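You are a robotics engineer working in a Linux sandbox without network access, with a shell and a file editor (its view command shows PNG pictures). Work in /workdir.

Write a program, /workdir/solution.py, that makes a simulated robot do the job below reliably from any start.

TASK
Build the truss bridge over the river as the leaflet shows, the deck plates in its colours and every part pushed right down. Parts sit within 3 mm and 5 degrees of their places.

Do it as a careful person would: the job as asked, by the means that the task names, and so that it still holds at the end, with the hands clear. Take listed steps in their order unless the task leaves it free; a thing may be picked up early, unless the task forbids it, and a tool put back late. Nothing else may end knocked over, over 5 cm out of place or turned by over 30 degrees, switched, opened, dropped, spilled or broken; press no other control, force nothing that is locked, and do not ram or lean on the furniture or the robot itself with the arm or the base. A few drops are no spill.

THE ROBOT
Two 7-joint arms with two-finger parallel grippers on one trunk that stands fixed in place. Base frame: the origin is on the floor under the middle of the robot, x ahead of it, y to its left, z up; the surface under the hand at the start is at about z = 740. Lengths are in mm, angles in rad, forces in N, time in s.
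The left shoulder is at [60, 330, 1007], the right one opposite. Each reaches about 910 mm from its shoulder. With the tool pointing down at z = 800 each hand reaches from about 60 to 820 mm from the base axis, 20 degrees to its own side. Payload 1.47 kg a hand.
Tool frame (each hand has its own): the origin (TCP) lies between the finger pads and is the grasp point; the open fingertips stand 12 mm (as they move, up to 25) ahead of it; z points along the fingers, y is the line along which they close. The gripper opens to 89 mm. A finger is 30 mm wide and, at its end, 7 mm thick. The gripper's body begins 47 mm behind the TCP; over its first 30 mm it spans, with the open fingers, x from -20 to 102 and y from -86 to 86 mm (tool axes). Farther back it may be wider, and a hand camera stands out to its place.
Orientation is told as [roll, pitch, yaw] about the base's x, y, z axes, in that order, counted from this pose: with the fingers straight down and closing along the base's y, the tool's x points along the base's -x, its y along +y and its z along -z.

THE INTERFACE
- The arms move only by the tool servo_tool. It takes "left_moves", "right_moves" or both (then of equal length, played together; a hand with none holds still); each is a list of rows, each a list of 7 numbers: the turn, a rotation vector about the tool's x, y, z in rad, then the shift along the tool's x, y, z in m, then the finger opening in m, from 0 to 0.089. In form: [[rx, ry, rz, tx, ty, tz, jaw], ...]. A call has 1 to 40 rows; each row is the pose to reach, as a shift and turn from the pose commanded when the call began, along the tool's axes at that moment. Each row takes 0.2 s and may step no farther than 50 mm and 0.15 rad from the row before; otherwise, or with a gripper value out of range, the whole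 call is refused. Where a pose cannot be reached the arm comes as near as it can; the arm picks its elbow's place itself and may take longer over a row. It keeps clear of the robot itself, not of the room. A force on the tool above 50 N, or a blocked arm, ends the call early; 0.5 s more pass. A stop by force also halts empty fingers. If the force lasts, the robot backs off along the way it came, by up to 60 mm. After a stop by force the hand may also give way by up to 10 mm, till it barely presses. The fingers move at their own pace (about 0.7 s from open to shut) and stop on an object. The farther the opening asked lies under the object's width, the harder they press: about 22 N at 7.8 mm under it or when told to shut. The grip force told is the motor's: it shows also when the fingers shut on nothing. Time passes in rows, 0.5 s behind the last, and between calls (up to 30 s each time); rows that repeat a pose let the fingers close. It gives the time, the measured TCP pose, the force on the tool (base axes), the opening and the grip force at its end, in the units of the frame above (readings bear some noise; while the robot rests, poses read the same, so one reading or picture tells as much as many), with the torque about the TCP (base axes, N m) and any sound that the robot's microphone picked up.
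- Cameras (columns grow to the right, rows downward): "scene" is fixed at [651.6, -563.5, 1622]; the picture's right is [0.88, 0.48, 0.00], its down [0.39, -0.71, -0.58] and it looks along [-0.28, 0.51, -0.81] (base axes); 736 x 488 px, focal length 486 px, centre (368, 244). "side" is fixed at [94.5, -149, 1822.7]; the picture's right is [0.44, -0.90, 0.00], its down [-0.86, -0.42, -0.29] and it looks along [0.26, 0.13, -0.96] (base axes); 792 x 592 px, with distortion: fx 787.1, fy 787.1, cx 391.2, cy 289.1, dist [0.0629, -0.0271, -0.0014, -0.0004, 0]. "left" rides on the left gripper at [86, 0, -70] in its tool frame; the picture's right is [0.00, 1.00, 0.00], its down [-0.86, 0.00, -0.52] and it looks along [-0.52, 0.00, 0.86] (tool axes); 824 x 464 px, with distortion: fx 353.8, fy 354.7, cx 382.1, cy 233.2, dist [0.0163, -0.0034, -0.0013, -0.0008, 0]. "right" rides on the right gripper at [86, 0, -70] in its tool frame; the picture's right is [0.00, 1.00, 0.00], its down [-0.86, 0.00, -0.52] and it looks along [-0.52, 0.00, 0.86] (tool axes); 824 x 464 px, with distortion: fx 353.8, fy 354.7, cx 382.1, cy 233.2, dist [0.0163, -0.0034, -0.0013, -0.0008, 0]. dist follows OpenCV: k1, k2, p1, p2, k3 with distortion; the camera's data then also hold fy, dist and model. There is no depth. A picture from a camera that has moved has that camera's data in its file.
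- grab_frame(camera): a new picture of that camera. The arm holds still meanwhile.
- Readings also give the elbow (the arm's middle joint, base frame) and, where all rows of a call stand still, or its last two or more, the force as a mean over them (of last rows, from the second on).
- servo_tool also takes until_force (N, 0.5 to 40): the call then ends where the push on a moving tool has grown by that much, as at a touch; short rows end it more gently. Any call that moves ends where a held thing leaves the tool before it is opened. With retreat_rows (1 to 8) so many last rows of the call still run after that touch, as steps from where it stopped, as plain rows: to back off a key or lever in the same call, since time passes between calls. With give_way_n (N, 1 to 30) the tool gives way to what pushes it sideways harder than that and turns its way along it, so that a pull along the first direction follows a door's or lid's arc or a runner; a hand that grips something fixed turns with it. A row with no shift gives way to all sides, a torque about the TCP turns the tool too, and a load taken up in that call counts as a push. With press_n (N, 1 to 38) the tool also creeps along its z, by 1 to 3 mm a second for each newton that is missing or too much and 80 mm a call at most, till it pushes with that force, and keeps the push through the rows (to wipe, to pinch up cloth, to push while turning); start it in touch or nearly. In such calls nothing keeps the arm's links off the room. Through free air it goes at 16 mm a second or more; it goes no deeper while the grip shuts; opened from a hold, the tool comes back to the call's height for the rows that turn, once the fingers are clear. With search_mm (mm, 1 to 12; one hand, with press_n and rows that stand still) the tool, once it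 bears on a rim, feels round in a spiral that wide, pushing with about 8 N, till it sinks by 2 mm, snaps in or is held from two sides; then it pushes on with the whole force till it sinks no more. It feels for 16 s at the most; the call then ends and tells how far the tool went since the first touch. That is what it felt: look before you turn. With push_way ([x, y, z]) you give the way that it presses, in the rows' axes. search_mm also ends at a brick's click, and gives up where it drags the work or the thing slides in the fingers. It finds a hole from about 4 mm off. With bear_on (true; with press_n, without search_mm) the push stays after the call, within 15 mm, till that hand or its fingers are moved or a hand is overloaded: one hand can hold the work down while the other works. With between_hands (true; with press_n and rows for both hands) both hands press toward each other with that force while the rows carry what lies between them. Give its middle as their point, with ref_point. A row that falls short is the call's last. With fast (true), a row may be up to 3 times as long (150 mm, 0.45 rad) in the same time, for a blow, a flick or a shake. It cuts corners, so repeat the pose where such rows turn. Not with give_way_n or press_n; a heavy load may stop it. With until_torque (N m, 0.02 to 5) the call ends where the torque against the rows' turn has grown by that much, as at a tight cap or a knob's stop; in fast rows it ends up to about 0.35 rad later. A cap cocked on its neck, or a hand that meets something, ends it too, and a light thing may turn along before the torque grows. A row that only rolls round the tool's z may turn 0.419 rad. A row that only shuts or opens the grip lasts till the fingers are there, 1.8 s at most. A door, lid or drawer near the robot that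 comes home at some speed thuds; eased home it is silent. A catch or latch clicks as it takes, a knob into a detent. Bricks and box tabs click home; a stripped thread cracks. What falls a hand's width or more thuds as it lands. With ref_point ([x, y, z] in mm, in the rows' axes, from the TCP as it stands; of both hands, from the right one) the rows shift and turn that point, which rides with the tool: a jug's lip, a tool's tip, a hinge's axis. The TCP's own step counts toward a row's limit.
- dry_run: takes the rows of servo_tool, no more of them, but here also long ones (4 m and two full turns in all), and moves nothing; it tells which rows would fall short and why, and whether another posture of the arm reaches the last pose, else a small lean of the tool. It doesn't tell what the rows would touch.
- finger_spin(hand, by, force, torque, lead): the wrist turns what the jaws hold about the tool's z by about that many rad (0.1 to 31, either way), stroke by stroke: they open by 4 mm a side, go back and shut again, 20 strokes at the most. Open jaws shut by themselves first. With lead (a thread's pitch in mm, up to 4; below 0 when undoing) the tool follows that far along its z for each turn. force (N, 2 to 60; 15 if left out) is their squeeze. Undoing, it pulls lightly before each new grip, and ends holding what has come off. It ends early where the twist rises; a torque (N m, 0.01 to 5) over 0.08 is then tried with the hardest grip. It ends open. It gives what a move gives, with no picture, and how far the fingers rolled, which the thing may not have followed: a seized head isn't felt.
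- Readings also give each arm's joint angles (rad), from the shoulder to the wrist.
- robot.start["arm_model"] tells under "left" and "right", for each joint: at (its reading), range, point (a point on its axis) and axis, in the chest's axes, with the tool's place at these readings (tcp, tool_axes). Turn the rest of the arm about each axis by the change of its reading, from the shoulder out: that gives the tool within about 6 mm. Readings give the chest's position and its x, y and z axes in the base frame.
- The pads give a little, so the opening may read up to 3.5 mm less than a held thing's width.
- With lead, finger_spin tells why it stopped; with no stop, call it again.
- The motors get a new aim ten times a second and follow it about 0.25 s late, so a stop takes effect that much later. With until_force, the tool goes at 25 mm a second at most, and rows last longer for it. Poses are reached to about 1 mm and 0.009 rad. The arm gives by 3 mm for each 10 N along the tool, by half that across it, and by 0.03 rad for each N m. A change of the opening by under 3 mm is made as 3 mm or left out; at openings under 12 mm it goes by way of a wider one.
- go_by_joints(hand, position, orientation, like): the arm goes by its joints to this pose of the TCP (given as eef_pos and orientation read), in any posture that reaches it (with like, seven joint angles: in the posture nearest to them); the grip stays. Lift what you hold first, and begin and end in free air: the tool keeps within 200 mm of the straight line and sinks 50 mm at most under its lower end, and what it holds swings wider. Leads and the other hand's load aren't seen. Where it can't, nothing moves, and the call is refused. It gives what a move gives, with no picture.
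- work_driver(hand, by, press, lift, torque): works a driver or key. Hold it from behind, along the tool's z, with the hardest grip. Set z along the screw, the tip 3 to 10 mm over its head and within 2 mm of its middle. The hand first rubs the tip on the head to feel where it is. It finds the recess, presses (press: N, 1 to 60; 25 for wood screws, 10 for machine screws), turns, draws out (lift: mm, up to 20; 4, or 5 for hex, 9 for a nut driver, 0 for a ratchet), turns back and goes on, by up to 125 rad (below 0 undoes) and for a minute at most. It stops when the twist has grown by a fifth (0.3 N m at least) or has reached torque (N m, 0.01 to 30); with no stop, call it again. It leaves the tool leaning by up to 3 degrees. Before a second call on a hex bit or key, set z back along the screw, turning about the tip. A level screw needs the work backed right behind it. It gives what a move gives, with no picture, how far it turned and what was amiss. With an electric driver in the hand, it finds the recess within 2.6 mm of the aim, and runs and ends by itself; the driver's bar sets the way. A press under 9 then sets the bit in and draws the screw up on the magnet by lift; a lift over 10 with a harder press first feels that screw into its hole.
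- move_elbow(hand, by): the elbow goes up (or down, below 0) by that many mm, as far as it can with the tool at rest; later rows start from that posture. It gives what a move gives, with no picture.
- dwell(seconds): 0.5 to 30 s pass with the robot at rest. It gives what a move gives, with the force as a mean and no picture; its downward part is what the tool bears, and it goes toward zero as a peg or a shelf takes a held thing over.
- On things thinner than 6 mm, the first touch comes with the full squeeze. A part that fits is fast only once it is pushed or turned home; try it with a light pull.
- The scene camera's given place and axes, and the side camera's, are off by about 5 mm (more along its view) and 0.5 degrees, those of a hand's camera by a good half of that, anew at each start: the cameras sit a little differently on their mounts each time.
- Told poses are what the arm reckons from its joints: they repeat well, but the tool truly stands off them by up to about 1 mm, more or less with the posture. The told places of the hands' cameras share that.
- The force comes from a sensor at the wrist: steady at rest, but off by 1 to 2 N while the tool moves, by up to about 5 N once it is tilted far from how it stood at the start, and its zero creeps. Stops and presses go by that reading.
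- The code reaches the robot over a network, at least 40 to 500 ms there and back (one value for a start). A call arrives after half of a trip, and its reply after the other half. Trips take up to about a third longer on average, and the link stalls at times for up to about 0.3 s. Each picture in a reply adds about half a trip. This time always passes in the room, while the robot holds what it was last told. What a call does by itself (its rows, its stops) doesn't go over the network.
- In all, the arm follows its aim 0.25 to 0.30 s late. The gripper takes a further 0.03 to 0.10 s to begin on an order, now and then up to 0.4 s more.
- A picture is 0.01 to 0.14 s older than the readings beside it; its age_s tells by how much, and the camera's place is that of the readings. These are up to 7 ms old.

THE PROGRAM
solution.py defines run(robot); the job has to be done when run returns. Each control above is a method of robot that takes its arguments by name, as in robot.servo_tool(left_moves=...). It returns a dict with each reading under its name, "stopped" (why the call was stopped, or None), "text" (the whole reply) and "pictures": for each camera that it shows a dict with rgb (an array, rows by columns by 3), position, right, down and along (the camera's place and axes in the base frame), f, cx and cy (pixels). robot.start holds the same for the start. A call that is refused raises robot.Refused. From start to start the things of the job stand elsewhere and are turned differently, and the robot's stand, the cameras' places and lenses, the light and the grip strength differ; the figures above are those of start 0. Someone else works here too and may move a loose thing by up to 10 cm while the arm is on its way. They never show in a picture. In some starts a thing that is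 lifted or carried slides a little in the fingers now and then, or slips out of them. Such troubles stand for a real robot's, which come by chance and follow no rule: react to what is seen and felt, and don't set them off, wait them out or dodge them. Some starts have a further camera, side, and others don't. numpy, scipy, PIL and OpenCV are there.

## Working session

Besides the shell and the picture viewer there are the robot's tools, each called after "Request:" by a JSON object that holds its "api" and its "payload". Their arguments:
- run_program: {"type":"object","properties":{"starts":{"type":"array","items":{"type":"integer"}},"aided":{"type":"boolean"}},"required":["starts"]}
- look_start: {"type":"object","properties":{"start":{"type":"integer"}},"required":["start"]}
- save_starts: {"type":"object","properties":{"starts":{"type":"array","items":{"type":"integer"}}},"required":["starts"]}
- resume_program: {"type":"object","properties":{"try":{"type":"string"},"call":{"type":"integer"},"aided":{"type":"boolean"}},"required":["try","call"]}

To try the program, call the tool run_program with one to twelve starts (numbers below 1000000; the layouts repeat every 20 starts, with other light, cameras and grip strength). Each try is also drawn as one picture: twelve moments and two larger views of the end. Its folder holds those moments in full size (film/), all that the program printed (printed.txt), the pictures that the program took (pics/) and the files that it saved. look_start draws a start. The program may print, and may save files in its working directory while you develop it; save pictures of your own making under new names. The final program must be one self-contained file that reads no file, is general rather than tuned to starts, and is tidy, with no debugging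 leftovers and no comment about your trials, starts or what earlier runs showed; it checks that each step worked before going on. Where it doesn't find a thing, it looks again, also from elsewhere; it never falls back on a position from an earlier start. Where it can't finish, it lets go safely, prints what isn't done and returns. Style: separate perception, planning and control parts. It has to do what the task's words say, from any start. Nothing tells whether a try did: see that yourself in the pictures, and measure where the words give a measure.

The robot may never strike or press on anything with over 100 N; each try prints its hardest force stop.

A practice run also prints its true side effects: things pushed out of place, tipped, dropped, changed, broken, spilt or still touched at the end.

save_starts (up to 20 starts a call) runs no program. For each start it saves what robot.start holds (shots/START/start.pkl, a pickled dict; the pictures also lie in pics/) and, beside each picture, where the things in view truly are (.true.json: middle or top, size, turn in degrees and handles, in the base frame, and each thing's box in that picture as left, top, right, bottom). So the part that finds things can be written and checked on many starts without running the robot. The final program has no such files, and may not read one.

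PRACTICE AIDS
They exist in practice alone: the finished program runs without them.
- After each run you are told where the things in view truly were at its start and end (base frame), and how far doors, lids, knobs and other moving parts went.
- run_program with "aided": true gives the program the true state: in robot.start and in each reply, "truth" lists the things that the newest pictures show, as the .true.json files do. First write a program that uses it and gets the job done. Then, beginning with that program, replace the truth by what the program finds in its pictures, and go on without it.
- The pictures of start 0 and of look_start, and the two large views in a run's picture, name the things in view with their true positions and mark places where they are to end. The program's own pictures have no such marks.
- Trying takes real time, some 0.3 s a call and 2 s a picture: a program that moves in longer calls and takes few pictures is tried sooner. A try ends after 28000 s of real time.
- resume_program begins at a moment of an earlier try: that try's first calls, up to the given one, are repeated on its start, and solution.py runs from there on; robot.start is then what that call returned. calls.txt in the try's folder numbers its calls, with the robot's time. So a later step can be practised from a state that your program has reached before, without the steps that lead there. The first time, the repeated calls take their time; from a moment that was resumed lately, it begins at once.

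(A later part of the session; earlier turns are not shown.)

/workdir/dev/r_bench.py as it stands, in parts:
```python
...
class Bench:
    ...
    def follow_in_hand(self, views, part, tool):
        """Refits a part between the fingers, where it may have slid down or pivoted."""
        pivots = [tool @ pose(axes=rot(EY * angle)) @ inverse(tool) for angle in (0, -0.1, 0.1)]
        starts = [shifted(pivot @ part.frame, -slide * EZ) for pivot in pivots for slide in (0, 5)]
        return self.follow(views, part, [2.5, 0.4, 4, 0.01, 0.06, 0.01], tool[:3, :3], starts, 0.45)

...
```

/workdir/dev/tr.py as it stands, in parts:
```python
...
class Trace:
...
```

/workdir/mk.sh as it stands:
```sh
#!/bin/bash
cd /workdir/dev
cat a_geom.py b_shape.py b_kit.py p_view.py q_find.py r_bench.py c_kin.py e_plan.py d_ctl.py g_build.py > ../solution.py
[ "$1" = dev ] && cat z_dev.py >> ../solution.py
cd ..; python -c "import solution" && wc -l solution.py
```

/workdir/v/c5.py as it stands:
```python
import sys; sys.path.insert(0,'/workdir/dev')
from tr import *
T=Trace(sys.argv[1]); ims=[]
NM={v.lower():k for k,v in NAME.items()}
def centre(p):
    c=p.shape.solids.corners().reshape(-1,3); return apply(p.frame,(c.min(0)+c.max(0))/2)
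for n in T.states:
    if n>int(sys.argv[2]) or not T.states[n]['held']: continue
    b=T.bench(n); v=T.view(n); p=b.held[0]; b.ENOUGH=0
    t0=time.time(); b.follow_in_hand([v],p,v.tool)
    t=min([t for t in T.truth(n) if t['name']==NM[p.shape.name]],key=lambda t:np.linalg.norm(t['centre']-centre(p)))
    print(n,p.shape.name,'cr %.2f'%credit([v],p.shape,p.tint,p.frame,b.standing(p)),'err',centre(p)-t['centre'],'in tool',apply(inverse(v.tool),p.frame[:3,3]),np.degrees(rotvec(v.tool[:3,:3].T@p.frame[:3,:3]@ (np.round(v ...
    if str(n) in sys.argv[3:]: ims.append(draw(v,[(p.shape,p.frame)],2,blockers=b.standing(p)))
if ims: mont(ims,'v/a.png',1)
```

```bash
cd /workdir && sed -i 's/for angle in (0, -0.1, 0.1)\]/for angle in (0, -0.04, 0.04, -0.12, 0.12)]/' dev/r_bench.py && ./mk.sh dev && python v/c5.py 009_start112 95
```

```text
1908 solution.py
45 pier cr 0.83 err [-0.61  0.32 -1.12] in tool [-0.48 -0.14 25.62] [-0.27 -0.17 -0.15] 0.4s
50 pier cr 0.82 err [-0.04  0.17 -0.94] in tool [-0.53 -0.17 24.43] [-0.2  -1.65 -0.1 ] 0.3s
66 pier cr 0.72 err [-0.5  -0.44 -0.87] in tool [-2.75 -0.18 24.87] [0.79 0.35 0.14] 0.3s
71 pier cr 0.49 err [-0.23  0.36 -1.86] in tool [-2.64 -0.39 25.67] [ 0.49 -2.09  0.06] 0.3s
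87 girder cr 0.80 err [-0.21  0.33 -1.12] in tool [-0.68 -0.1  20.71] [ 0.21 -0.64 -0.13] 0.4s
93 girder cr 0.61 err [-0.25  0.04 -0.18] in tool [-0.77  0.11 19.35] [ 0.77 -5.76 -0.47] 0.4s
```

Request:
{"api": "run_program", "payload": {"starts": [100,101,102,103,104,105,106,107,108,109,110,112], "aided": true}}

```text
start 100: the program ran to its end; ended at 1736 s after 695 calls; force stops 0; side effects: none; picture: runs/010_start100/film.png
truly, at the start (base frame, mm): bridge pier middle [470.0, 295.0, 782.0], turned -90.0 degrees; bridge pier middle [476.0, -255.0, 780.0], turned -132.0 degrees; pegged girder middle [269.0, 60.0, 760.0], turned -90.0 degrees; deck plate middle [312.0, -389.0, 745.0], turned 70.0 degrees; deck plate middle [313.0, 414.0, 756.0], turned 69.0 degrees; deck plate middle [409.0, 382.0, 756.0], turned 38.0 degrees; deck plate middle [565.0, -327.0, 751.0], turned 166.0 degrees; deck plate middle [371.0, -172.0, 756.0], turned 103.0 degrees; deck plate middle [628.0, 334.0, 745.0], turned 116.0 degrees; side truss middle [473.0, 60.0, 798.0], turned -90.0 degrees; side truss middle [523.0, 60.0, 798.0], turned -90.0 degrees; notched tie middle [341.0, 265.0, 759.0], turned 101.0 degrees; notched tie middle [320.0, 327.0, 759.0], turned -90.0 degrees; notched tie middle [559.0, -241.0, 748.0], turned 2.0 degrees; river base middle [370.0, 60.0, 758.0], turned -90.0 degrees; bridge project board middle [395.0, 60.0, 752.0], turned -90.0 degrees
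truly, at the end (base frame, mm): bridge pier middle [371.0, 166.0, 785.0], turned -90.0 degrees; bridge pier middle [371.0, -44.0, 785.0], turned 90.0 degrees; pegged girder middle [371.0, 61.0, 814.0], turned 90.0 degrees; deck plate middle [372.0, -49.0, 820.0], turned -90.0 degrees; deck plate middle [372.0, 127.0, 820.0], turned -90.0 degrees; deck plate middle [372.0, 83.0, 820.0], turned -89.0 degrees; deck plate middle [372.0, 39.0, 820.0], turned -90.0 degrees; deck plate middle [372.0, -5.0, 820.0], turned -90.0 degrees; deck plate middle [372.0, 171.0, 820.0], turned -90.0 degrees; side truss middle [341.0, 62.0, 839.0], turned -90.0 degrees; side truss middle [403.0, 60.0, 839.0], turned -90.0 degrees; notched tie middle [341.0, 265.0, 759.0], turned 101.0 degrees; notched tie middle [320.0, 327.0, 759.0], turned -90.0 degrees; notched tie middle [559.0, -241.0, 748.0], turned 2.0 degrees; red plug middle [496.0, -469.0, 747.0], turned -1.0 degrees; green plug middle [466.0, -569.0, 747.0], turned -1.0 degrees
358 The plate does not sit right.
384 The plate does not sit right.
484 The truss does not sit right.
485 The truss is no longer where it was.
623 No part can be brought to the truss at (0, 31) on the base.
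771 No part can be brought to the truss at (0, 31) on the base.
940 No part can be brought to the truss at (0, 31) on the base.
1110 No part can be brought to the truss at (0, 31) on the base.
1263 No part can be brought to the truss at (0, 31) on the base.
1431 No part can be brought to the truss at (0, 31) on the base.
1581 No part can be brought to the truss at (0, 31) on the base.
1727 No part can be brought to the truss at (0, 31) on the base.
1736 Not done:

start 101: the program ran to its end; ended at 960 s after 436 calls; force stops 0; side effects: none; picture: runs/010_start101/film.png
truly, at the start (base frame, mm): bridge pier middle [374.0, 345.0, 780.0], turned -176.0 degrees; bridge pier middle [282.0, -210.0, 780.0], turned 149.0 degrees; pegged girder middle [269.0, 10.0, 760.0], turned -90.0 degrees; deck plate middle [429.0, -379.0, 753.0], turned 115.0 degrees; deck plate middle [305.0, 345.0, 756.0], turned -90.0 degrees; deck plate middle [443.0, 342.0, 756.0], turned -151.0 degrees; deck plate middle [560.0, -305.0, 753.0], turned -126.0 degrees; deck plate middle [337.0, -334.0, 756.0], turned 59.0 degrees; deck plate middle [586.0, 287.0, 745.0], turned 70.0 degrees; side truss middle [473.0, 10.0, 798.0], turned -90.0 degrees; side truss middle [523.0, 10.0, 798.0], turned -90.0 degrees; notched tie middle [346.0, 237.0, 759.0], turned 107.0 degrees; notched tie middle [320.0, 277.0, 759.0], turned -90.0 degrees; notched tie middle [370.0, -221.0, 759.0], turned 38.0 degrees; river base middle [370.0, 10.0, 758.0], turned -90.0 degrees; bridge project board middle [395.0, 10.0, 752.0], turned -90.0 degrees
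truly, at the end (base frame, mm): bridge pier middle [370.0, 116.0, 785.0], turned 90.0 degrees; bridge pier middle [370.0, -94.0, 785.0], turned 90.0 degrees; pegged girder middle [371.0, 10.0, 814.0], turned 90.0 degrees; deck plate middle [370.0, -99.0, 820.0], turned -89.0 degrees; deck plate middle [371.0, 76.0, 820.0], turned 90.0 degrees; deck plate middle [371.0, 32.0, 820.0], turned 90.0 degrees; deck plate middle [370.0, -11.0, 820.0], turned 90.0 degrees; deck plate middle [371.0, -55.0, 820.0], turned -90.0 degrees; deck plate middle [371.0, 120.0, 820.0], turned 90.0 degrees; side truss middle [339.0, 10.0, 839.0], turned -90.0 degrees; side truss middle [401.0, 11.0, 839.0], turned -90.0 degrees; notched tie middle [346.0, 237.0, 759.0], turned 107.0 degrees; notched tie middle [320.0, 277.0, 759.0], turned -90.0 degrees; notched tie middle [370.0, -221.0, 759.0], turned 38.0 degrees; red plug middle [496.0, -519.0, 747.0], turned -1.0 degrees; green plug middle [466.0, -619.0, 747.0], turned -1.0 degrees
389 The truss is no longer where it was.
501 The truss would not go into its place.
512 The truss did not stay as it was set down.
562 The truss is no longer where it was.
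609 The truss is no longer where it was.
657 The truss is no longer where it was.
706 The truss is no longer where it was.
756 The truss is no longer where it was.
850 The truss would not go into its place.
862 The truss did not stay as it was set down.
951 The truss does not sit right.
952 The truss is no longer where it was.
960 Not done:

start 102: the program ran to its end; ended at 572 s after 284 calls; force stops 0; side effects: none; picture: runs/010_start102/film.png
truly, at the start (base frame, mm): bridge pier middle [497.0, 259.0, 780.0], turned -84.0 degrees; bridge pier middle [264.0, -231.0, 780.0], turned -24.0 degrees; pegged girder middle [269.0, 60.0, 760.0], turned -90.0 degrees; deck plate middle [387.0, -146.0, 756.0], turned -49.0 degrees; deck plate middle [326.0, 424.0, 756.0], turned -101.0 degrees; deck plate middle [395.0, 395.0, 756.0], turned -90.0 degrees; deck plate middle [426.0, -310.0, 756.0], turned 89.0 degrees; deck plate middle [338.0, -333.0, 752.0], turned 84.0 degrees; deck plate middle [521.0, 421.0, 756.0], turned 40.0 degrees; side truss middle [473.0, 60.0, 798.0], turned -90.0 degrees; side truss middle [523.0, 60.0, 798.0], turned -90.0 degrees; notched tie middle [320.0, 278.0, 759.0], turned -90.0 degrees; notched tie middle [320.0, 327.0, 759.0], turned -90.0 degrees; notched tie middle [250.0, -336.0, 748.0], turned 71.0 degrees; river base middle [370.0, 60.0, 758.0], turned -90.0 degrees; bridge project board middle [395.0, 60.0, 752.0], turned -90.0 degrees
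truly, at the end (base frame, mm): bridge pier middle [370.0, 165.0, 785.0], turned -90.0 degrees; bridge pier middle [371.0, -44.0, 785.0], turned -90.0 degrees; pegged girder middle [371.0, 61.0, 814.0], turned 90.0 degrees; deck plate middle [372.0, -49.0, 820.0], turned 91.0 degrees; deck plate middle [371.0, 127.0, 820.0], turned 91.0 degrees; deck plate middle [371.0, 82.0, 820.0], turned 90.0 degrees; deck plate middle [371.0, 39.0, 820.0], turned -89.0 degrees; deck plate middle [372.0, -5.0, 820.0], turned -89.0 degrees; deck plate middle [370.0, 171.0, 820.0], turned -90.0 degrees; side truss middle [339.0, 60.0, 839.0], turned -90.0 degrees; side truss middle [523.0, 60.0, 798.0], turned -90.0 degrees; notched tie middle [320.0, 278.0, 759.0], turned -90.0 degrees; notched tie middle [320.0, 327.0, 759.0], turned -90.0 degrees; notched tie middle [250.0, -336.0, 748.0], turned 71.0 degrees; red plug middle [496.0, -469.0, 747.0], turned -1.0 degrees; green plug middle [466.0, -569.0, 747.0], turned -1.0 degrees
122 The pier is no longer where it was.
191 The fingers met something on their way to the girder.
203 The fingers met something on their way to the girder.
217 The fingers met something on their way to the girder.
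429 The part slipped out of the fingers.
495 The truss does not sit right.
497 The truss is no longer where it was.
538 No part can be brought to the truss at (0, -31) on the base.
538 No part can be brought to the truss at (0, -31) on the base.
538 No part can be brought to the truss at (0, -31) on the base.
538 No part can be brought to the truss at (0, -31) on the base.
538 No part can be brought to the truss at (0, -31) on the base.
572 Not done:

start 103: the program ran to its end; ended at 635 s after 320 calls; force stops 0; side effects: none; picture: runs/010_start103/film.png
truly, at the start (base frame, mm): bridge pier middle [564.0, 243.0, 780.0], turned 96.0 degrees; bridge pier middle [489.0, -462.0, 769.0], turned -127.0 degrees; pegged girder middle [319.0, -40.0, 760.0], turned -90.0 degrees; deck plate middle [376.0, -450.0, 745.0], turned -88.0 degrees; deck plate middle [341.0, 279.0, 756.0], turned 170.0 degrees; deck plate middle [445.0, 295.0, 756.0], turned -90.0 degrees; deck plate middle [515.0, -346.0, 756.0], turned 31.0 degrees; deck plate middle [281.0, -342.0, 754.0], turned 64.0 degrees; deck plate middle [528.0, 313.0, 756.0], turned 83.0 degrees; side truss middle [523.0, -40.0, 798.0], turned -90.0 degrees; side truss middle [573.0, -40.0, 798.0], turned -90.0 degrees; notched tie middle [370.0, 178.0, 759.0], turned -90.0 degrees; notched tie middle [495.0, 149.0, 759.0], turned 77.0 degrees; notched tie middle [577.0, -251.0, 759.0], turned -178.0 degrees; river base middle [420.0, -40.0, 758.0], turned -90.0 degrees; bridge project board middle [445.0, -40.0, 752.0], turned -90.0 degrees
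truly, at the end (base frame, mm): bridge pier middle [419.0, 65.0, 785.0], turned 90.0 degrees; bridge pier middle [420.0, -144.0, 785.0], turned 90.0 degrees; pegged girder middle [420.0, -39.0, 814.0], turned 90.0 degrees; deck plate middle [420.0, -149.0, 820.0], turned 90.0 degrees; deck plate middle [420.0, 27.0, 820.0], turned -90.0 degrees; deck plate middle [420.0, -17.0, 820.0], turned 90.0 degrees; deck plate middle [420.0, -61.0, 820.0], turned -90.0 degrees; deck plate middle [420.0, -105.0, 820.0], turned -89.0 degrees; deck plate middle [420.0, 71.0, 820.0], turned -90.0 degrees; side truss middle [389.0, -39.0, 839.0], turned -90.0 degrees; side truss middle [451.0, -39.0, 839.0], turned -90.0 degrees; notched tie middle [370.0, 178.0, 759.0], turned -90.0 degrees; notched tie middle [420.0, 36.0, 882.0], turned -90.0 degrees; notched tie middle [420.0, -114.0, 882.0], turned 90.0 degrees; red plug middle [546.0, -569.0, 747.0], turned -1.0 degrees; folded blue t-shirt middle [630.0, 501.0, 771.0], turned -89.0 degrees
378 The plate does not sit right.
562 The part slipped out of the fingers.
611 The tie does not sit right.
613 The right hand did not get where it was to go.
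613 The right hand did not get where it was to go.
613 The right hand did not get where it was to go.
613 The right hand did not get where it was to go.
613 The right hand did not get where it was to go.
613 The right hand did not get where it was to go.
613 The right hand did not get where it was to go.
613 The right hand did not get where it was to go.
613 The right hand did not get where it was to go.
634 Not done:

start 104: the program ran to its end; ended at 640 s after 340 calls; force stops 0; side effects: none; picture: runs/010_start104/film.png
truly, at the start (base frame, mm): bridge pier middle [318.0, 288.0, 780.0], turned 81.0 degrees; bridge pier middle [539.0, -244.0, 781.0], turned -95.0 degrees; pegged girder middle [269.0, 10.0, 760.0], turned -90.0 degrees; deck plate middle [339.0, -237.0, 756.0], turned -65.0 degrees; deck plate middle [305.0, 345.0, 756.0], turned -90.0 degrees; deck plate middle [412.0, 386.0, 756.0], turned -75.0 degrees; deck plate middle [383.0, -431.0, 745.0], turned 37.0 degrees; deck plate middle [283.0, -349.0, 756.0], turned -4.0 degrees; deck plate middle [532.0, 387.0, 756.0], turned -132.0 degrees; side truss middle [473.0, 10.0, 798.0], turned -90.0 degrees; side truss middle [523.0, 10.0, 798.0], turned -90.0 degrees; notched tie middle [320.0, 228.0, 759.0], turned -90.0 degrees; notched tie middle [323.0, 191.0, 759.0], turned 91.0 degrees; notched tie middle [244.0, -293.0, 759.0], turned 83.0 degrees; river base middle [370.0, 10.0, 758.0], turned -90.0 degrees; bridge project board middle [395.0, 10.0, 752.0], turned -90.0 degrees
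truly, at the end (base frame, mm): bridge pier middle [371.0, 114.0, 785.0], turned -90.0 degrees; bridge pier middle [371.0, -96.0, 785.0], turned 90.0 degrees; pegged girder middle [372.0, 9.0, 814.0], turned 90.0 degrees; deck plate middle [372.0, -100.0, 820.0], turned 90.0 degrees; deck plate middle [372.0, 75.0, 820.0], turned 90.0 degrees; deck plate middle [372.0, 31.0, 820.0], turned -91.0 degrees; deck plate middle [372.0, -12.0, 820.0], turned -90.0 degrees; deck plate middle [372.0, -56.0, 820.0], turned -90.0 degrees; deck plate middle [372.0, 120.0, 820.0], turned 90.0 degrees; side truss middle [340.0, 10.0, 839.0], turned -90.0 degrees; side truss middle [402.0, 10.0, 839.0], turned -90.0 degrees; notched tie middle [372.0, 10.0, 882.0], turned -90.0 degrees; notched tie middle [371.0, 85.0, 882.0], turned 90.0 degrees; notched tie middle [372.0, -65.0, 882.0], turned -90.0 degrees; red plug middle [496.0, -519.0, 747.0], turned -1.0 degrees; green plug middle [466.0, -619.0, 747.0], turned -1.0 degrees
200 The part slipped out of the fingers.
216 The plate did not stay as it was set down.
367 The fingers met something on their way to the plate.
640 The bridge is built.

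start 105: the program ran to its end; ended at 1984 s after 761 calls; force stops 0; side effects: none; picture: runs/010_start105/film.png
truly, at the start (base frame, mm): bridge pier middle [546.0, 341.0, 780.0], turned -93.0 degrees; bridge pier middle [467.0, -354.0, 770.0], turned -146.0 degrees; pegged girder middle [234.0, 80.0, 758.0], turned -90.0 degrees; deck plate middle [400.0, -193.0, 756.0], turned -23.0 degrees; deck plate middle [305.0, 395.0, 756.0], turned -90.0 degrees; deck plate middle [383.0, 361.0, 756.0], turned -112.0 degrees; deck plate middle [507.0, -241.0, 756.0], turned -77.0 degrees; deck plate middle [370.0, -383.0, 745.0], turned -159.0 degrees; deck plate middle [466.0, 439.0, 756.0], turned -75.0 degrees; side truss middle [473.0, 60.0, 798.0], turned -90.0 degrees; side truss middle [523.0, 60.0, 798.0], turned -90.0 degrees; notched tie middle [306.0, 276.0, 759.0], turned 122.0 degrees; notched tie middle [454.0, 251.0, 759.0], turned 107.0 degrees; notched tie middle [272.0, -354.0, 748.0], turned -56.0 degrees; river base middle [370.0, 60.0, 758.0], turned -90.0 degrees; bridge project board middle [395.0, 60.0, 752.0], turned -90.0 degrees
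truly, at the end (base frame, mm): bridge pier middle [371.0, 165.0, 785.0], turned -90.0 degrees; bridge pier middle [371.0, -45.0, 785.0], turned 90.0 degrees; pegged girder middle [371.0, 60.0, 814.0], turned 90.0 degrees; deck plate middle [371.0, -49.0, 820.0], turned 91.0 degrees; deck plate middle [372.0, 126.0, 820.0], turned 90.0 degrees; deck plate middle [371.0, 82.0, 820.0], turned 90.0 degrees; deck plate middle [371.0, 39.0, 820.0], turned 91.0 degrees; deck plate middle [371.0, -5.0, 820.0], turned 91.0 degrees; deck plate middle [372.0, 170.0, 820.0], turned 90.0 degrees; side truss middle [340.0, 61.0, 839.0], turned -90.0 degrees; side truss middle [402.0, 60.0, 839.0], turned -90.0 degrees; notched tie middle [306.0, 276.0, 759.0], turned 122.0 degrees; notched tie middle [454.0, 251.0, 759.0], turned 107.0 degrees; notched tie middle [272.0, -354.0, 748.0], turned -56.0 degrees; red plug middle [496.0, -469.0, 747.0], turned -1.0 degrees; green plug middle [466.0, -569.0, 747.0], turned -1.0 degrees
450 The truss does not sit right.
451 The truss is no longer where it was.
598 No part can be brought to the truss at (0, 31) on the base.
752 No part can be brought to the truss at (0, 31) on the base.
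905 No part can be brought to the truss at (0, 31) on the base.
1058 No part can be brought to the truss at (0, 31) on the base.
1212 No part can be brought to the truss at (0, 31) on the base.
1368 No part can be brought to the truss at (0, 31) on the base.
1522 No part can be brought to the truss at (0, 31) on the base.
1675 No part can be brought to the truss at (0, 31) on the base.
1826 No part can be brought to the truss at (0, 31) on the base.
1977 No part can be brought to the truss at (0, 31) on the base.
1984 Not done:

start 106: the program ran to its end; ended at 419 s after 149 calls; force stops 0; side effects: none; picture: runs/010_start106/film.png
truly, at the start (base frame, mm): bridge pier middle [409.0, 262.0, 767.0], turned -87.0 degrees; bridge pier middle [367.0, -266.0, 767.0], turned -40.0 degrees; pegged girder middle [269.0, -40.0, 760.0], turned -90.0 degrees; deck plate middle [421.0, -489.0, 745.0], turned -3.0 degrees; deck plate middle [305.0, 295.0, 756.0], turned -90.0 degrees; deck plate middle [400.0, 338.0, 756.0], turned -41.0 degrees; deck plate middle [541.0, -373.0, 756.0], turned 156.0 degrees; deck plate middle [250.0, -484.0, 745.0], turned 12.0 degrees; deck plate middle [518.0, 299.0, 756.0], turned 134.0 degrees; side truss middle [473.0, -40.0, 798.0], turned -90.0 degrees; side truss middle [523.0, -40.0, 798.0], turned -90.0 degrees; notched tie middle [378.0, 150.0, 759.0], turned 84.0 degrees; notched tie middle [299.0, 223.0, 759.0], turned -76.0 degrees; notched tie middle [486.0, -460.0, 754.0], turned -168.0 degrees; river base middle [370.0, -40.0, 758.0], turned -90.0 degrees; bridge project board middle [395.0, -40.0, 752.0], turned -90.0 degrees
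truly, at the end (base frame, mm): bridge pier middle [409.0, 262.0, 767.0], turned -87.0 degrees; bridge pier middle [369.0, -145.0, 785.0], turned -90.0 degrees; pegged girder middle [269.0, -40.0, 760.0], turned -90.0 degrees; deck plate middle [421.0, -489.0, 745.0], turned -3.0 degrees; deck plate middle [305.0, 295.0, 756.0], turned -90.0 degrees; deck plate middle [400.0, 338.0, 756.0], turned -41.0 degrees; deck plate middle [541.0, -373.0, 756.0], turned 156.0 degrees; deck plate middle [250.0, -484.0, 745.0], turned 12.0 degrees; deck plate middle [518.0, 299.0, 756.0], turned 134.0 degrees; side truss middle [473.0, -40.0, 798.0], turned -90.0 degrees; side truss middle [523.0, -40.0, 798.0], turned -90.0 degrees; notched tie middle [378.0, 150.0, 759.0], turned 84.0 degrees; notched tie middle [299.0, 223.0, 759.0], turned -76.0 degrees; notched tie middle [486.0, -460.0, 754.0], turned -168.0 degrees; red plug middle [496.0, -569.0, 747.0], turned -1.0 degrees; folded blue t-shirt middle [580.0, 501.0, 771.0], turned -89.0 degrees
173 The left hand did not get where it was to go.
373 The left hand did not get where it was to go.
377 The left hand did not get where it was to go.
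382 The left hand did not get where it was to go.
386 The left hand did not get where it was to go.
390 The left hand did not get where it was to go.
394 The left hand did not get where it was to go.
398 The left hand did not get where it was to go.
402 The left hand did not get where it was to go.
406 The left hand did not get where it was to go.
410 The left hand did not get where it was to go.
414 The left hand did not get where it was to go.
419 Not done:

start 107: the program ran to its end; ended at 821 s after 377 calls; force stops 0; side effects: none; picture: runs/010_start107/film.png
truly, at the start (base frame, mm): bridge pier middle [502.0, 188.0, 780.0], turned -83.0 degrees; bridge pier middle [484.0, -151.0, 767.0], turned -59.0 degrees; pegged girder middle [269.0, 10.0, 760.0], turned -90.0 degrees; deck plate middle [484.0, -433.0, 745.0], turned -106.0 degrees; deck plate middle [275.0, 378.0, 756.0], turned -37.0 degrees; deck plate middle [395.0, 345.0, 756.0], turned -90.0 degrees; deck plate middle [561.0, -281.0, 753.0], turned -30.0 degrees; deck plate middle [325.0, -337.0, 756.0], turned 148.0 degrees; deck plate middle [650.0, 352.0, 745.0], turned -162.0 degrees; side truss middle [473.0, 10.0, 798.0], turned -90.0 degrees; side truss middle [523.0, 10.0, 798.0], turned -90.0 degrees; notched tie middle [341.0, 228.0, 759.0], turned -94.0 degrees; notched tie middle [388.0, 299.0, 759.0], turned 93.0 degrees; notched tie middle [348.0, -227.0, 759.0], turned -176.0 degrees; river base middle [370.0, 10.0, 758.0], turned -90.0 degrees; bridge project board middle [395.0, 10.0, 752.0], turned -90.0 degrees
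truly, at the end (base frame, mm): bridge pier middle [369.0, 114.0, 785.0], turned -90.0 degrees; bridge pier middle [369.0, -96.0, 785.0], turned -90.0 degrees; pegged girder middle [369.0, 9.0, 814.0], turned 90.0 degrees; deck plate middle [370.0, -101.0, 820.0], turned 90.0 degrees; deck plate middle [370.0, 75.0, 820.0], turned 90.0 degrees; deck plate middle [370.0, 31.0, 820.0], turned 90.0 degrees; deck plate middle [370.0, -13.0, 820.0], turned 90.0 degrees; deck plate middle [370.0, -56.0, 820.0], turned -90.0 degrees; deck plate middle [370.0, 119.0, 820.0], turned 90.0 degrees; side truss middle [338.0, 10.0, 839.0], turned -90.0 degrees; side truss middle [523.0, 9.0, 798.0], turned -90.0 degrees; notched tie middle [341.0, 228.0, 759.0], turned -94.0 degrees; notched tie middle [388.0, 299.0, 759.0], turned 93.0 degrees; notched tie middle [348.0, -227.0, 759.0], turned -176.0 degrees; red plug middle [496.0, -519.0, 747.0], turned -1.0 degrees; green plug middle [466.0, -619.0, 747.0], turned -1.0 degrees
189 The fingers did not close on the girder.
217 No sure way to take the girder was found.
470 The truss does not sit right.
472 The truss is no longer where it was.
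705 The truss would not go into its place.
786 No part can be brought to the truss at (0, -31) on the base.
786 No part can be brought to the truss at (0, -31) on the base.
786 No part can be brought to the truss at (0, -31) on the base.
786 No part can be brought to the truss at (0, -31) on the base.
786 No part can be brought to the truss at (0, -31) on the base.
786 No part can be brought to the truss at (0, -31) on the base.
786 No part can be brought to the truss at (0, -31) on the base.
821 Not done:

start 108: the program ran to its end; ended at 661 s after 354 calls; force stops 0; side effects: none; picture: runs/010_start108/film.png
truly, at the start (base frame, mm): bridge pier middle [629.0, 228.0, 770.0], turned 49.0 degrees; bridge pier middle [445.0, -274.0, 781.0], turned -123.0 degrees; pegged girder middle [319.0, -40.0, 760.0], turned -90.0 degrees; deck plate middle [473.0, -358.0, 756.0], turned 34.0 degrees; deck plate middle [392.0, 230.0, 756.0], turned 2.0 degrees; deck plate middle [476.0, 254.0, 756.0], turned 178.0 degrees; deck plate middle [610.0, -384.0, 752.0], turned 0.0 degrees; deck plate middle [353.0, -449.0, 745.0], turned -2.0 degrees; deck plate middle [562.0, 316.0, 756.0], turned -36.0 degrees; side truss middle [523.0, -40.0, 798.0], turned -90.0 degrees; side truss middle [573.0, -40.0, 798.0], turned -90.0 degrees; notched tie middle [331.0, 161.0, 759.0], turned -173.0 degrees; notched tie middle [506.0, 165.0, 759.0], turned 79.0 degrees; notched tie middle [268.0, -339.0, 748.0], turned 10.0 degrees; river base middle [420.0, -40.0, 758.0], turned -90.0 degrees; bridge project board middle [445.0, -40.0, 752.0], turned -90.0 degrees
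truly, at the end (base frame, mm): bridge pier middle [420.0, 65.0, 785.0], turned -90.0 degrees; bridge pier middle [421.0, -145.0, 785.0], turned 90.0 degrees; pegged girder middle [420.0, -39.0, 814.0], turned 90.0 degrees; deck plate middle [420.0, -149.0, 820.0], turned -90.0 degrees; deck plate middle [420.0, 27.0, 820.0], turned -90.0 degrees; deck plate middle [420.0, -17.0, 820.0], turned 90.0 degrees; deck plate middle [420.0, -61.0, 820.0], turned -90.0 degrees; deck plate middle [420.0, -105.0, 820.0], turned -92.0 degrees; deck plate middle [420.0, 71.0, 820.0], turned 90.0 degrees; side truss middle [389.0, -40.0, 839.0], turned -90.0 degrees; side truss middle [451.0, -40.0, 839.0], turned -90.0 degrees; notched tie middle [420.0, 36.0, 882.0], turned 90.0 degrees; notched tie middle [420.0, -40.0, 882.0], turned -90.0 degrees; notched tie middle [421.0, -114.0, 882.0], turned -90.0 degrees; red plug middle [546.0, -569.0, 747.0], turned -1.0 degrees; green plug middle [516.0, -669.0, 747.0], turned -1.0 degrees
237 The fingers did not close on the plate.
241 The plate is no longer where it was.
265 The part slipped out of the fingers.
660 The bridge is built.

start 109: the program ran to its end; ended at 1107 s after 443 calls; force stops 0; side effects: none; picture: runs/010_start109/film.png
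truly, at the start (base frame, mm): bridge pier middle [603.0, 386.0, 756.0], turned 150.0 degrees; bridge pier middle [485.0, -273.0, 780.0], turned 26.0 degrees; pegged girder middle [269.0, 60.0, 760.0], turned -90.0 degrees; deck plate middle [400.0, -237.0, 756.0], turned -10.0 degrees; deck plate middle [375.0, 319.0, 756.0], turned -180.0 degrees; deck plate middle [457.0, 347.0, 756.0], turned 81.0 degrees; deck plate middle [608.0, -286.0, 745.0], turned 164.0 degrees; deck plate middle [406.0, -364.0, 745.0], turned -73.0 degrees; deck plate middle [494.0, 420.0, 756.0], turned 18.0 degrees; side truss middle [473.0, 60.0, 798.0], turned -90.0 degrees; side truss middle [523.0, 60.0, 798.0], turned -90.0 degrees; notched tie middle [331.0, 266.0, 759.0], turned 77.0 degrees; notched tie middle [297.0, 340.0, 759.0], turned -71.0 degrees; notched tie middle [285.0, -196.0, 759.0], turned -47.0 degrees; river base middle [370.0, 60.0, 758.0], turned -90.0 degrees; bridge project board middle [395.0, 60.0, 752.0], turned -90.0 degrees
truly, at the end (base frame, mm): bridge pier middle [369.0, 165.0, 785.0], turned 90.0 degrees; bridge pier middle [369.0, -45.0, 785.0], turned -90.0 degrees; pegged girder middle [369.0, 60.0, 814.0], turned 90.0 degrees; deck plate middle [371.0, -51.0, 820.0], turned 90.0 degrees; deck plate middle [369.0, 125.0, 820.0], turned 90.0 degrees; deck plate middle [370.0, 81.0, 820.0], turned -90.0 degrees; deck plate middle [370.0, 38.0, 820.0], turned -90.0 degrees; deck plate middle [370.0, -6.0, 820.0], turned 90.0 degrees; deck plate middle [369.0, 169.0, 820.0], turned -90.0 degrees; side truss middle [338.0, 59.0, 839.0], turned -90.0 degrees; side truss middle [523.0, 61.0, 798.0], turned -90.0 degrees; notched tie middle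 [331.0, 266.0, 759.0], turned 77.0 degrees; notched tie middle [297.0, 340.0, 759.0], turned -71.0 degrees; notched tie middle [285.0, -196.0, 759.0], turned -47.0 degrees; red plug middle [496.0, -469.0, 747.0], turned -1.0 degrees; green plug middle [466.0, -569.0, 747.0], turned -1.0 degrees
515 The truss would not go into its place.
553 The truss does not sit right.
555 The truss is no longer where it was.
724 The truss is no longer where it was.
981 The truss would not go into its place.
1070 No part can be brought to the truss at (0, -31) on the base.
1070 No part can be brought to the truss at (0, -31) on the base.
1070 No part can be brought to the truss at (0, -31) on the base.
1070 No part can be brought to the truss at (0, -31) on the base.
1070 No part can be brought to the truss at (0, -31) on the base.
1070 No part can be brought to the truss at (0, -31) on the base.
1070 No part can be brought to the truss at (0, -31) on the base.
1106 Not done:

start 110: the program ran to its end; ended at 654 s after 303 calls; force stops 0; side effects: none; picture: runs/010_start110/film.png
truly, at the start (base frame, mm): bridge pier middle [548.0, 204.0, 780.0], turned 168.0 degrees; bridge pier middle [522.0, -513.0, 769.0], turned 127.0 degrees; pegged girder middle [269.0, -90.0, 760.0], turned -90.0 degrees; deck plate middle [394.0, -551.0, 745.0], turned 180.0 degrees; deck plate middle [277.0, 289.0, 756.0], turned -56.0 degrees; deck plate middle [368.0, 248.0, 756.0], turned -171.0 degrees; deck plate middle [474.0, -418.0, 756.0], turned 102.0 degrees; deck plate middle [251.0, -496.0, 751.0], turned 32.0 degrees; deck plate middle [446.0, 240.0, 756.0], turned 50.0 degrees; side truss middle [473.0, -90.0, 798.0], turned -90.0 degrees; side truss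 middle [523.0, -90.0, 798.0], turned -90.0 degrees; notched tie middle [360.0, 99.0, 759.0], turned 85.0 degrees; notched tie middle [347.0, 173.0, 759.0], turned -66.0 degrees; notched tie middle [246.0, -339.0, 759.0], turned -21.0 degrees; bridge leaflet middle [668.0, -106.0, 873.0], turned -92.0 degrees; river base middle [370.0, -90.0, 758.0], turned -90.0 degrees
truly, at the end (base frame, mm): bridge pier middle [370.0, 14.0, 785.0], turned 90.0 degrees; bridge pier middle [371.0, -196.0, 785.0], turned -90.0 degrees; pegged girder middle [371.0, -92.0, 814.0], turned 90.0 degrees; deck plate middle [371.0, -202.0, 820.0], turned 91.0 degrees; deck plate middle [371.0, -26.0, 820.0], turned 89.0 degrees; deck plate middle [371.0, -70.0, 820.0], turned 90.0 degrees; deck plate middle [371.0, -114.0, 820.0], turned -89.0 degrees; deck plate middle [371.0, -158.0, 820.0], turned -89.0 degrees; deck plate middle [371.0, 18.0, 820.0], turned -90.0 degrees; side truss middle [340.0, -92.0, 839.0], turned -90.0 degrees; side truss middle [402.0, -90.0, 839.0], turned -90.0 degrees; notched tie middle [370.0, -16.0, 882.0], turned -89.0 degrees; notched tie middle [371.0, -91.0, 882.0], turned -88.0 degrees; notched tie middle [371.0, -166.0, 882.0], turned -88.0 degrees; red plug middle [496.0, -619.0, 747.0], turned -1.0 degrees; folded blue t-shirt middle [580.0, 450.0, 771.0], turned -89.0 degrees
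532 The fingers met something on their way to the tie.
546 The fingers met something on their way to the tie.
654 The bridge is built.

start 112: the program ran to its end; ended at 199 s after 71 calls; force stops 0; side effects: none; picture: runs/010_start112/film.png
truly, at the start (base frame, mm): bridge pier middle [480.0, 205.0, 780.0], turned -84.0 degrees; bridge pier middle [546.0, -266.0, 781.0], turned 52.0 degrees; pegged girder middle [319.0, 10.0, 760.0], turned -90.0 degrees; deck plate middle [419.0, -440.0, 745.0], turned 44.0 degrees; deck plate middle [329.0, 347.0, 756.0], turned -169.0 degrees; deck plate middle [422.0, 377.0, 756.0], turned 175.0 degrees; deck plate middle [584.0, -362.0, 756.0], turned -13.0 degrees; deck plate middle [381.0, -271.0, 756.0], turned 93.0 degrees; deck plate middle [584.0, 293.0, 756.0], turned -22.0 degrees; side truss middle [523.0, 10.0, 798.0], turned -90.0 degrees; side truss middle [573.0, 10.0, 798.0], turned -90.0 degrees; notched tie middle [377.0, 216.0, 759.0], turned -60.0 degrees; notched tie middle [347.0, 286.0, 759.0], turned -81.0 degrees; notched tie middle [292.0, -177.0, 759.0], turned 47.0 degrees; river base middle [420.0, 10.0, 758.0], turned -90.0 degrees; bridge project board middle [445.0, 10.0, 752.0], turned -90.0 degrees
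truly, at the end (base frame, mm): bridge pier middle [421.0, 114.0, 785.0], turned -90.0 degrees; bridge pier middle [492.0, -322.0, 767.0], turned 58.0 degrees; pegged girder middle [319.0, 10.0, 760.0], turned -90.0 degrees; deck plate middle [419.0, -440.0, 745.0], turned 44.0 degrees; deck plate middle [329.0, 347.0, 756.0], turned -169.0 degrees; deck plate middle [422.0, 377.0, 756.0], turned 175.0 degrees; deck plate middle [584.0, -362.0, 756.0], turned -13.0 degrees; deck plate middle [381.0, -271.0, 756.0], turned 93.0 degrees; deck plate middle [584.0, 293.0, 756.0], turned -22.0 degrees; side truss middle [523.0, 10.0, 798.0], turned -90.0 degrees; side truss middle [573.0, 10.0, 798.0], turned -90.0 degrees; notched tie middle [377.0, 216.0, 759.0], turned -60.0 degrees; notched tie middle [347.0, 286.0, 759.0], turned -81.0 degrees; notched tie middle [292.0, -177.0, 759.0], turned 47.0 degrees; red plug middle [546.0, -519.0, 747.0], turned -1.0 degrees; green plug middle [516.0, -619.0, 747.0], turned -1.0 degrees
148 The fingers did not close on the pier.
156 The pier is no longer where it was.
174 The right hand did not get where it was to go.
174 The right hand did not get where it was to go.
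174 The right hand did not get where it was to go.
174 The right hand did not get where it was to go.
174 The right hand did not get where it was to go.
174 The right hand did not get where it was to go.
174 The right hand did not get where it was to go.
174 The right hand did not get where it was to go.
174 The right hand did not get where it was to go.
174 The right hand did not get where it was to go.
199 Not done:
```

```bash
cd /workdir && ls && ls runs | tail -20 && wc -l dev/*.py && cat mk.sh
```

```text
dev
mk.sh
mont.py
pics
runs
shots
solution.py
start0
t.py
tools_truth.py
v
008_start50
008_start52
008_start53
008_start57
008_start58
008_start61
009_start101
009_start112
010_start100
010_start101
010_start102
010_start103
010_start104
010_start105
010_start106
010_start107
010_start108
010_start109
010_start110
010_start112
    90 dev/a_geom.py
   114 dev/b_kit.py
   141 dev/b_shape.py
   114 dev/c_kin.py
    98 dev/d_ctl.py
    53 dev/data.py
    15 dev/e1.py
    49 dev/e2.py
    29 dev/e3.py
    32 dev/e4.py
    69 dev/e5.py
   102 dev/e6.py
   362 dev/e_plan.py
   332 dev/g_build.py
   186 dev/p_view.py
   175 dev/q_find.py
   212 dev/r_bench.py
    44 dev/tr.py
    51 dev/xlib.py
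    22 dev/xlib2.py
    84 dev/z_dev.py
  2374 total
#!/bin/bash
cd /workdir/dev
cat a_geom.py b_shape.py b_kit.py p_view.py q_find.py r_bench.py c_kin.py e_plan.py d_ctl.py g_build.py > ../solution.py
[ "$1" = dev ] && cat z_dev.py >> ../solution.py
cd ..; python -c "import solution" && wc -l solution.py
```

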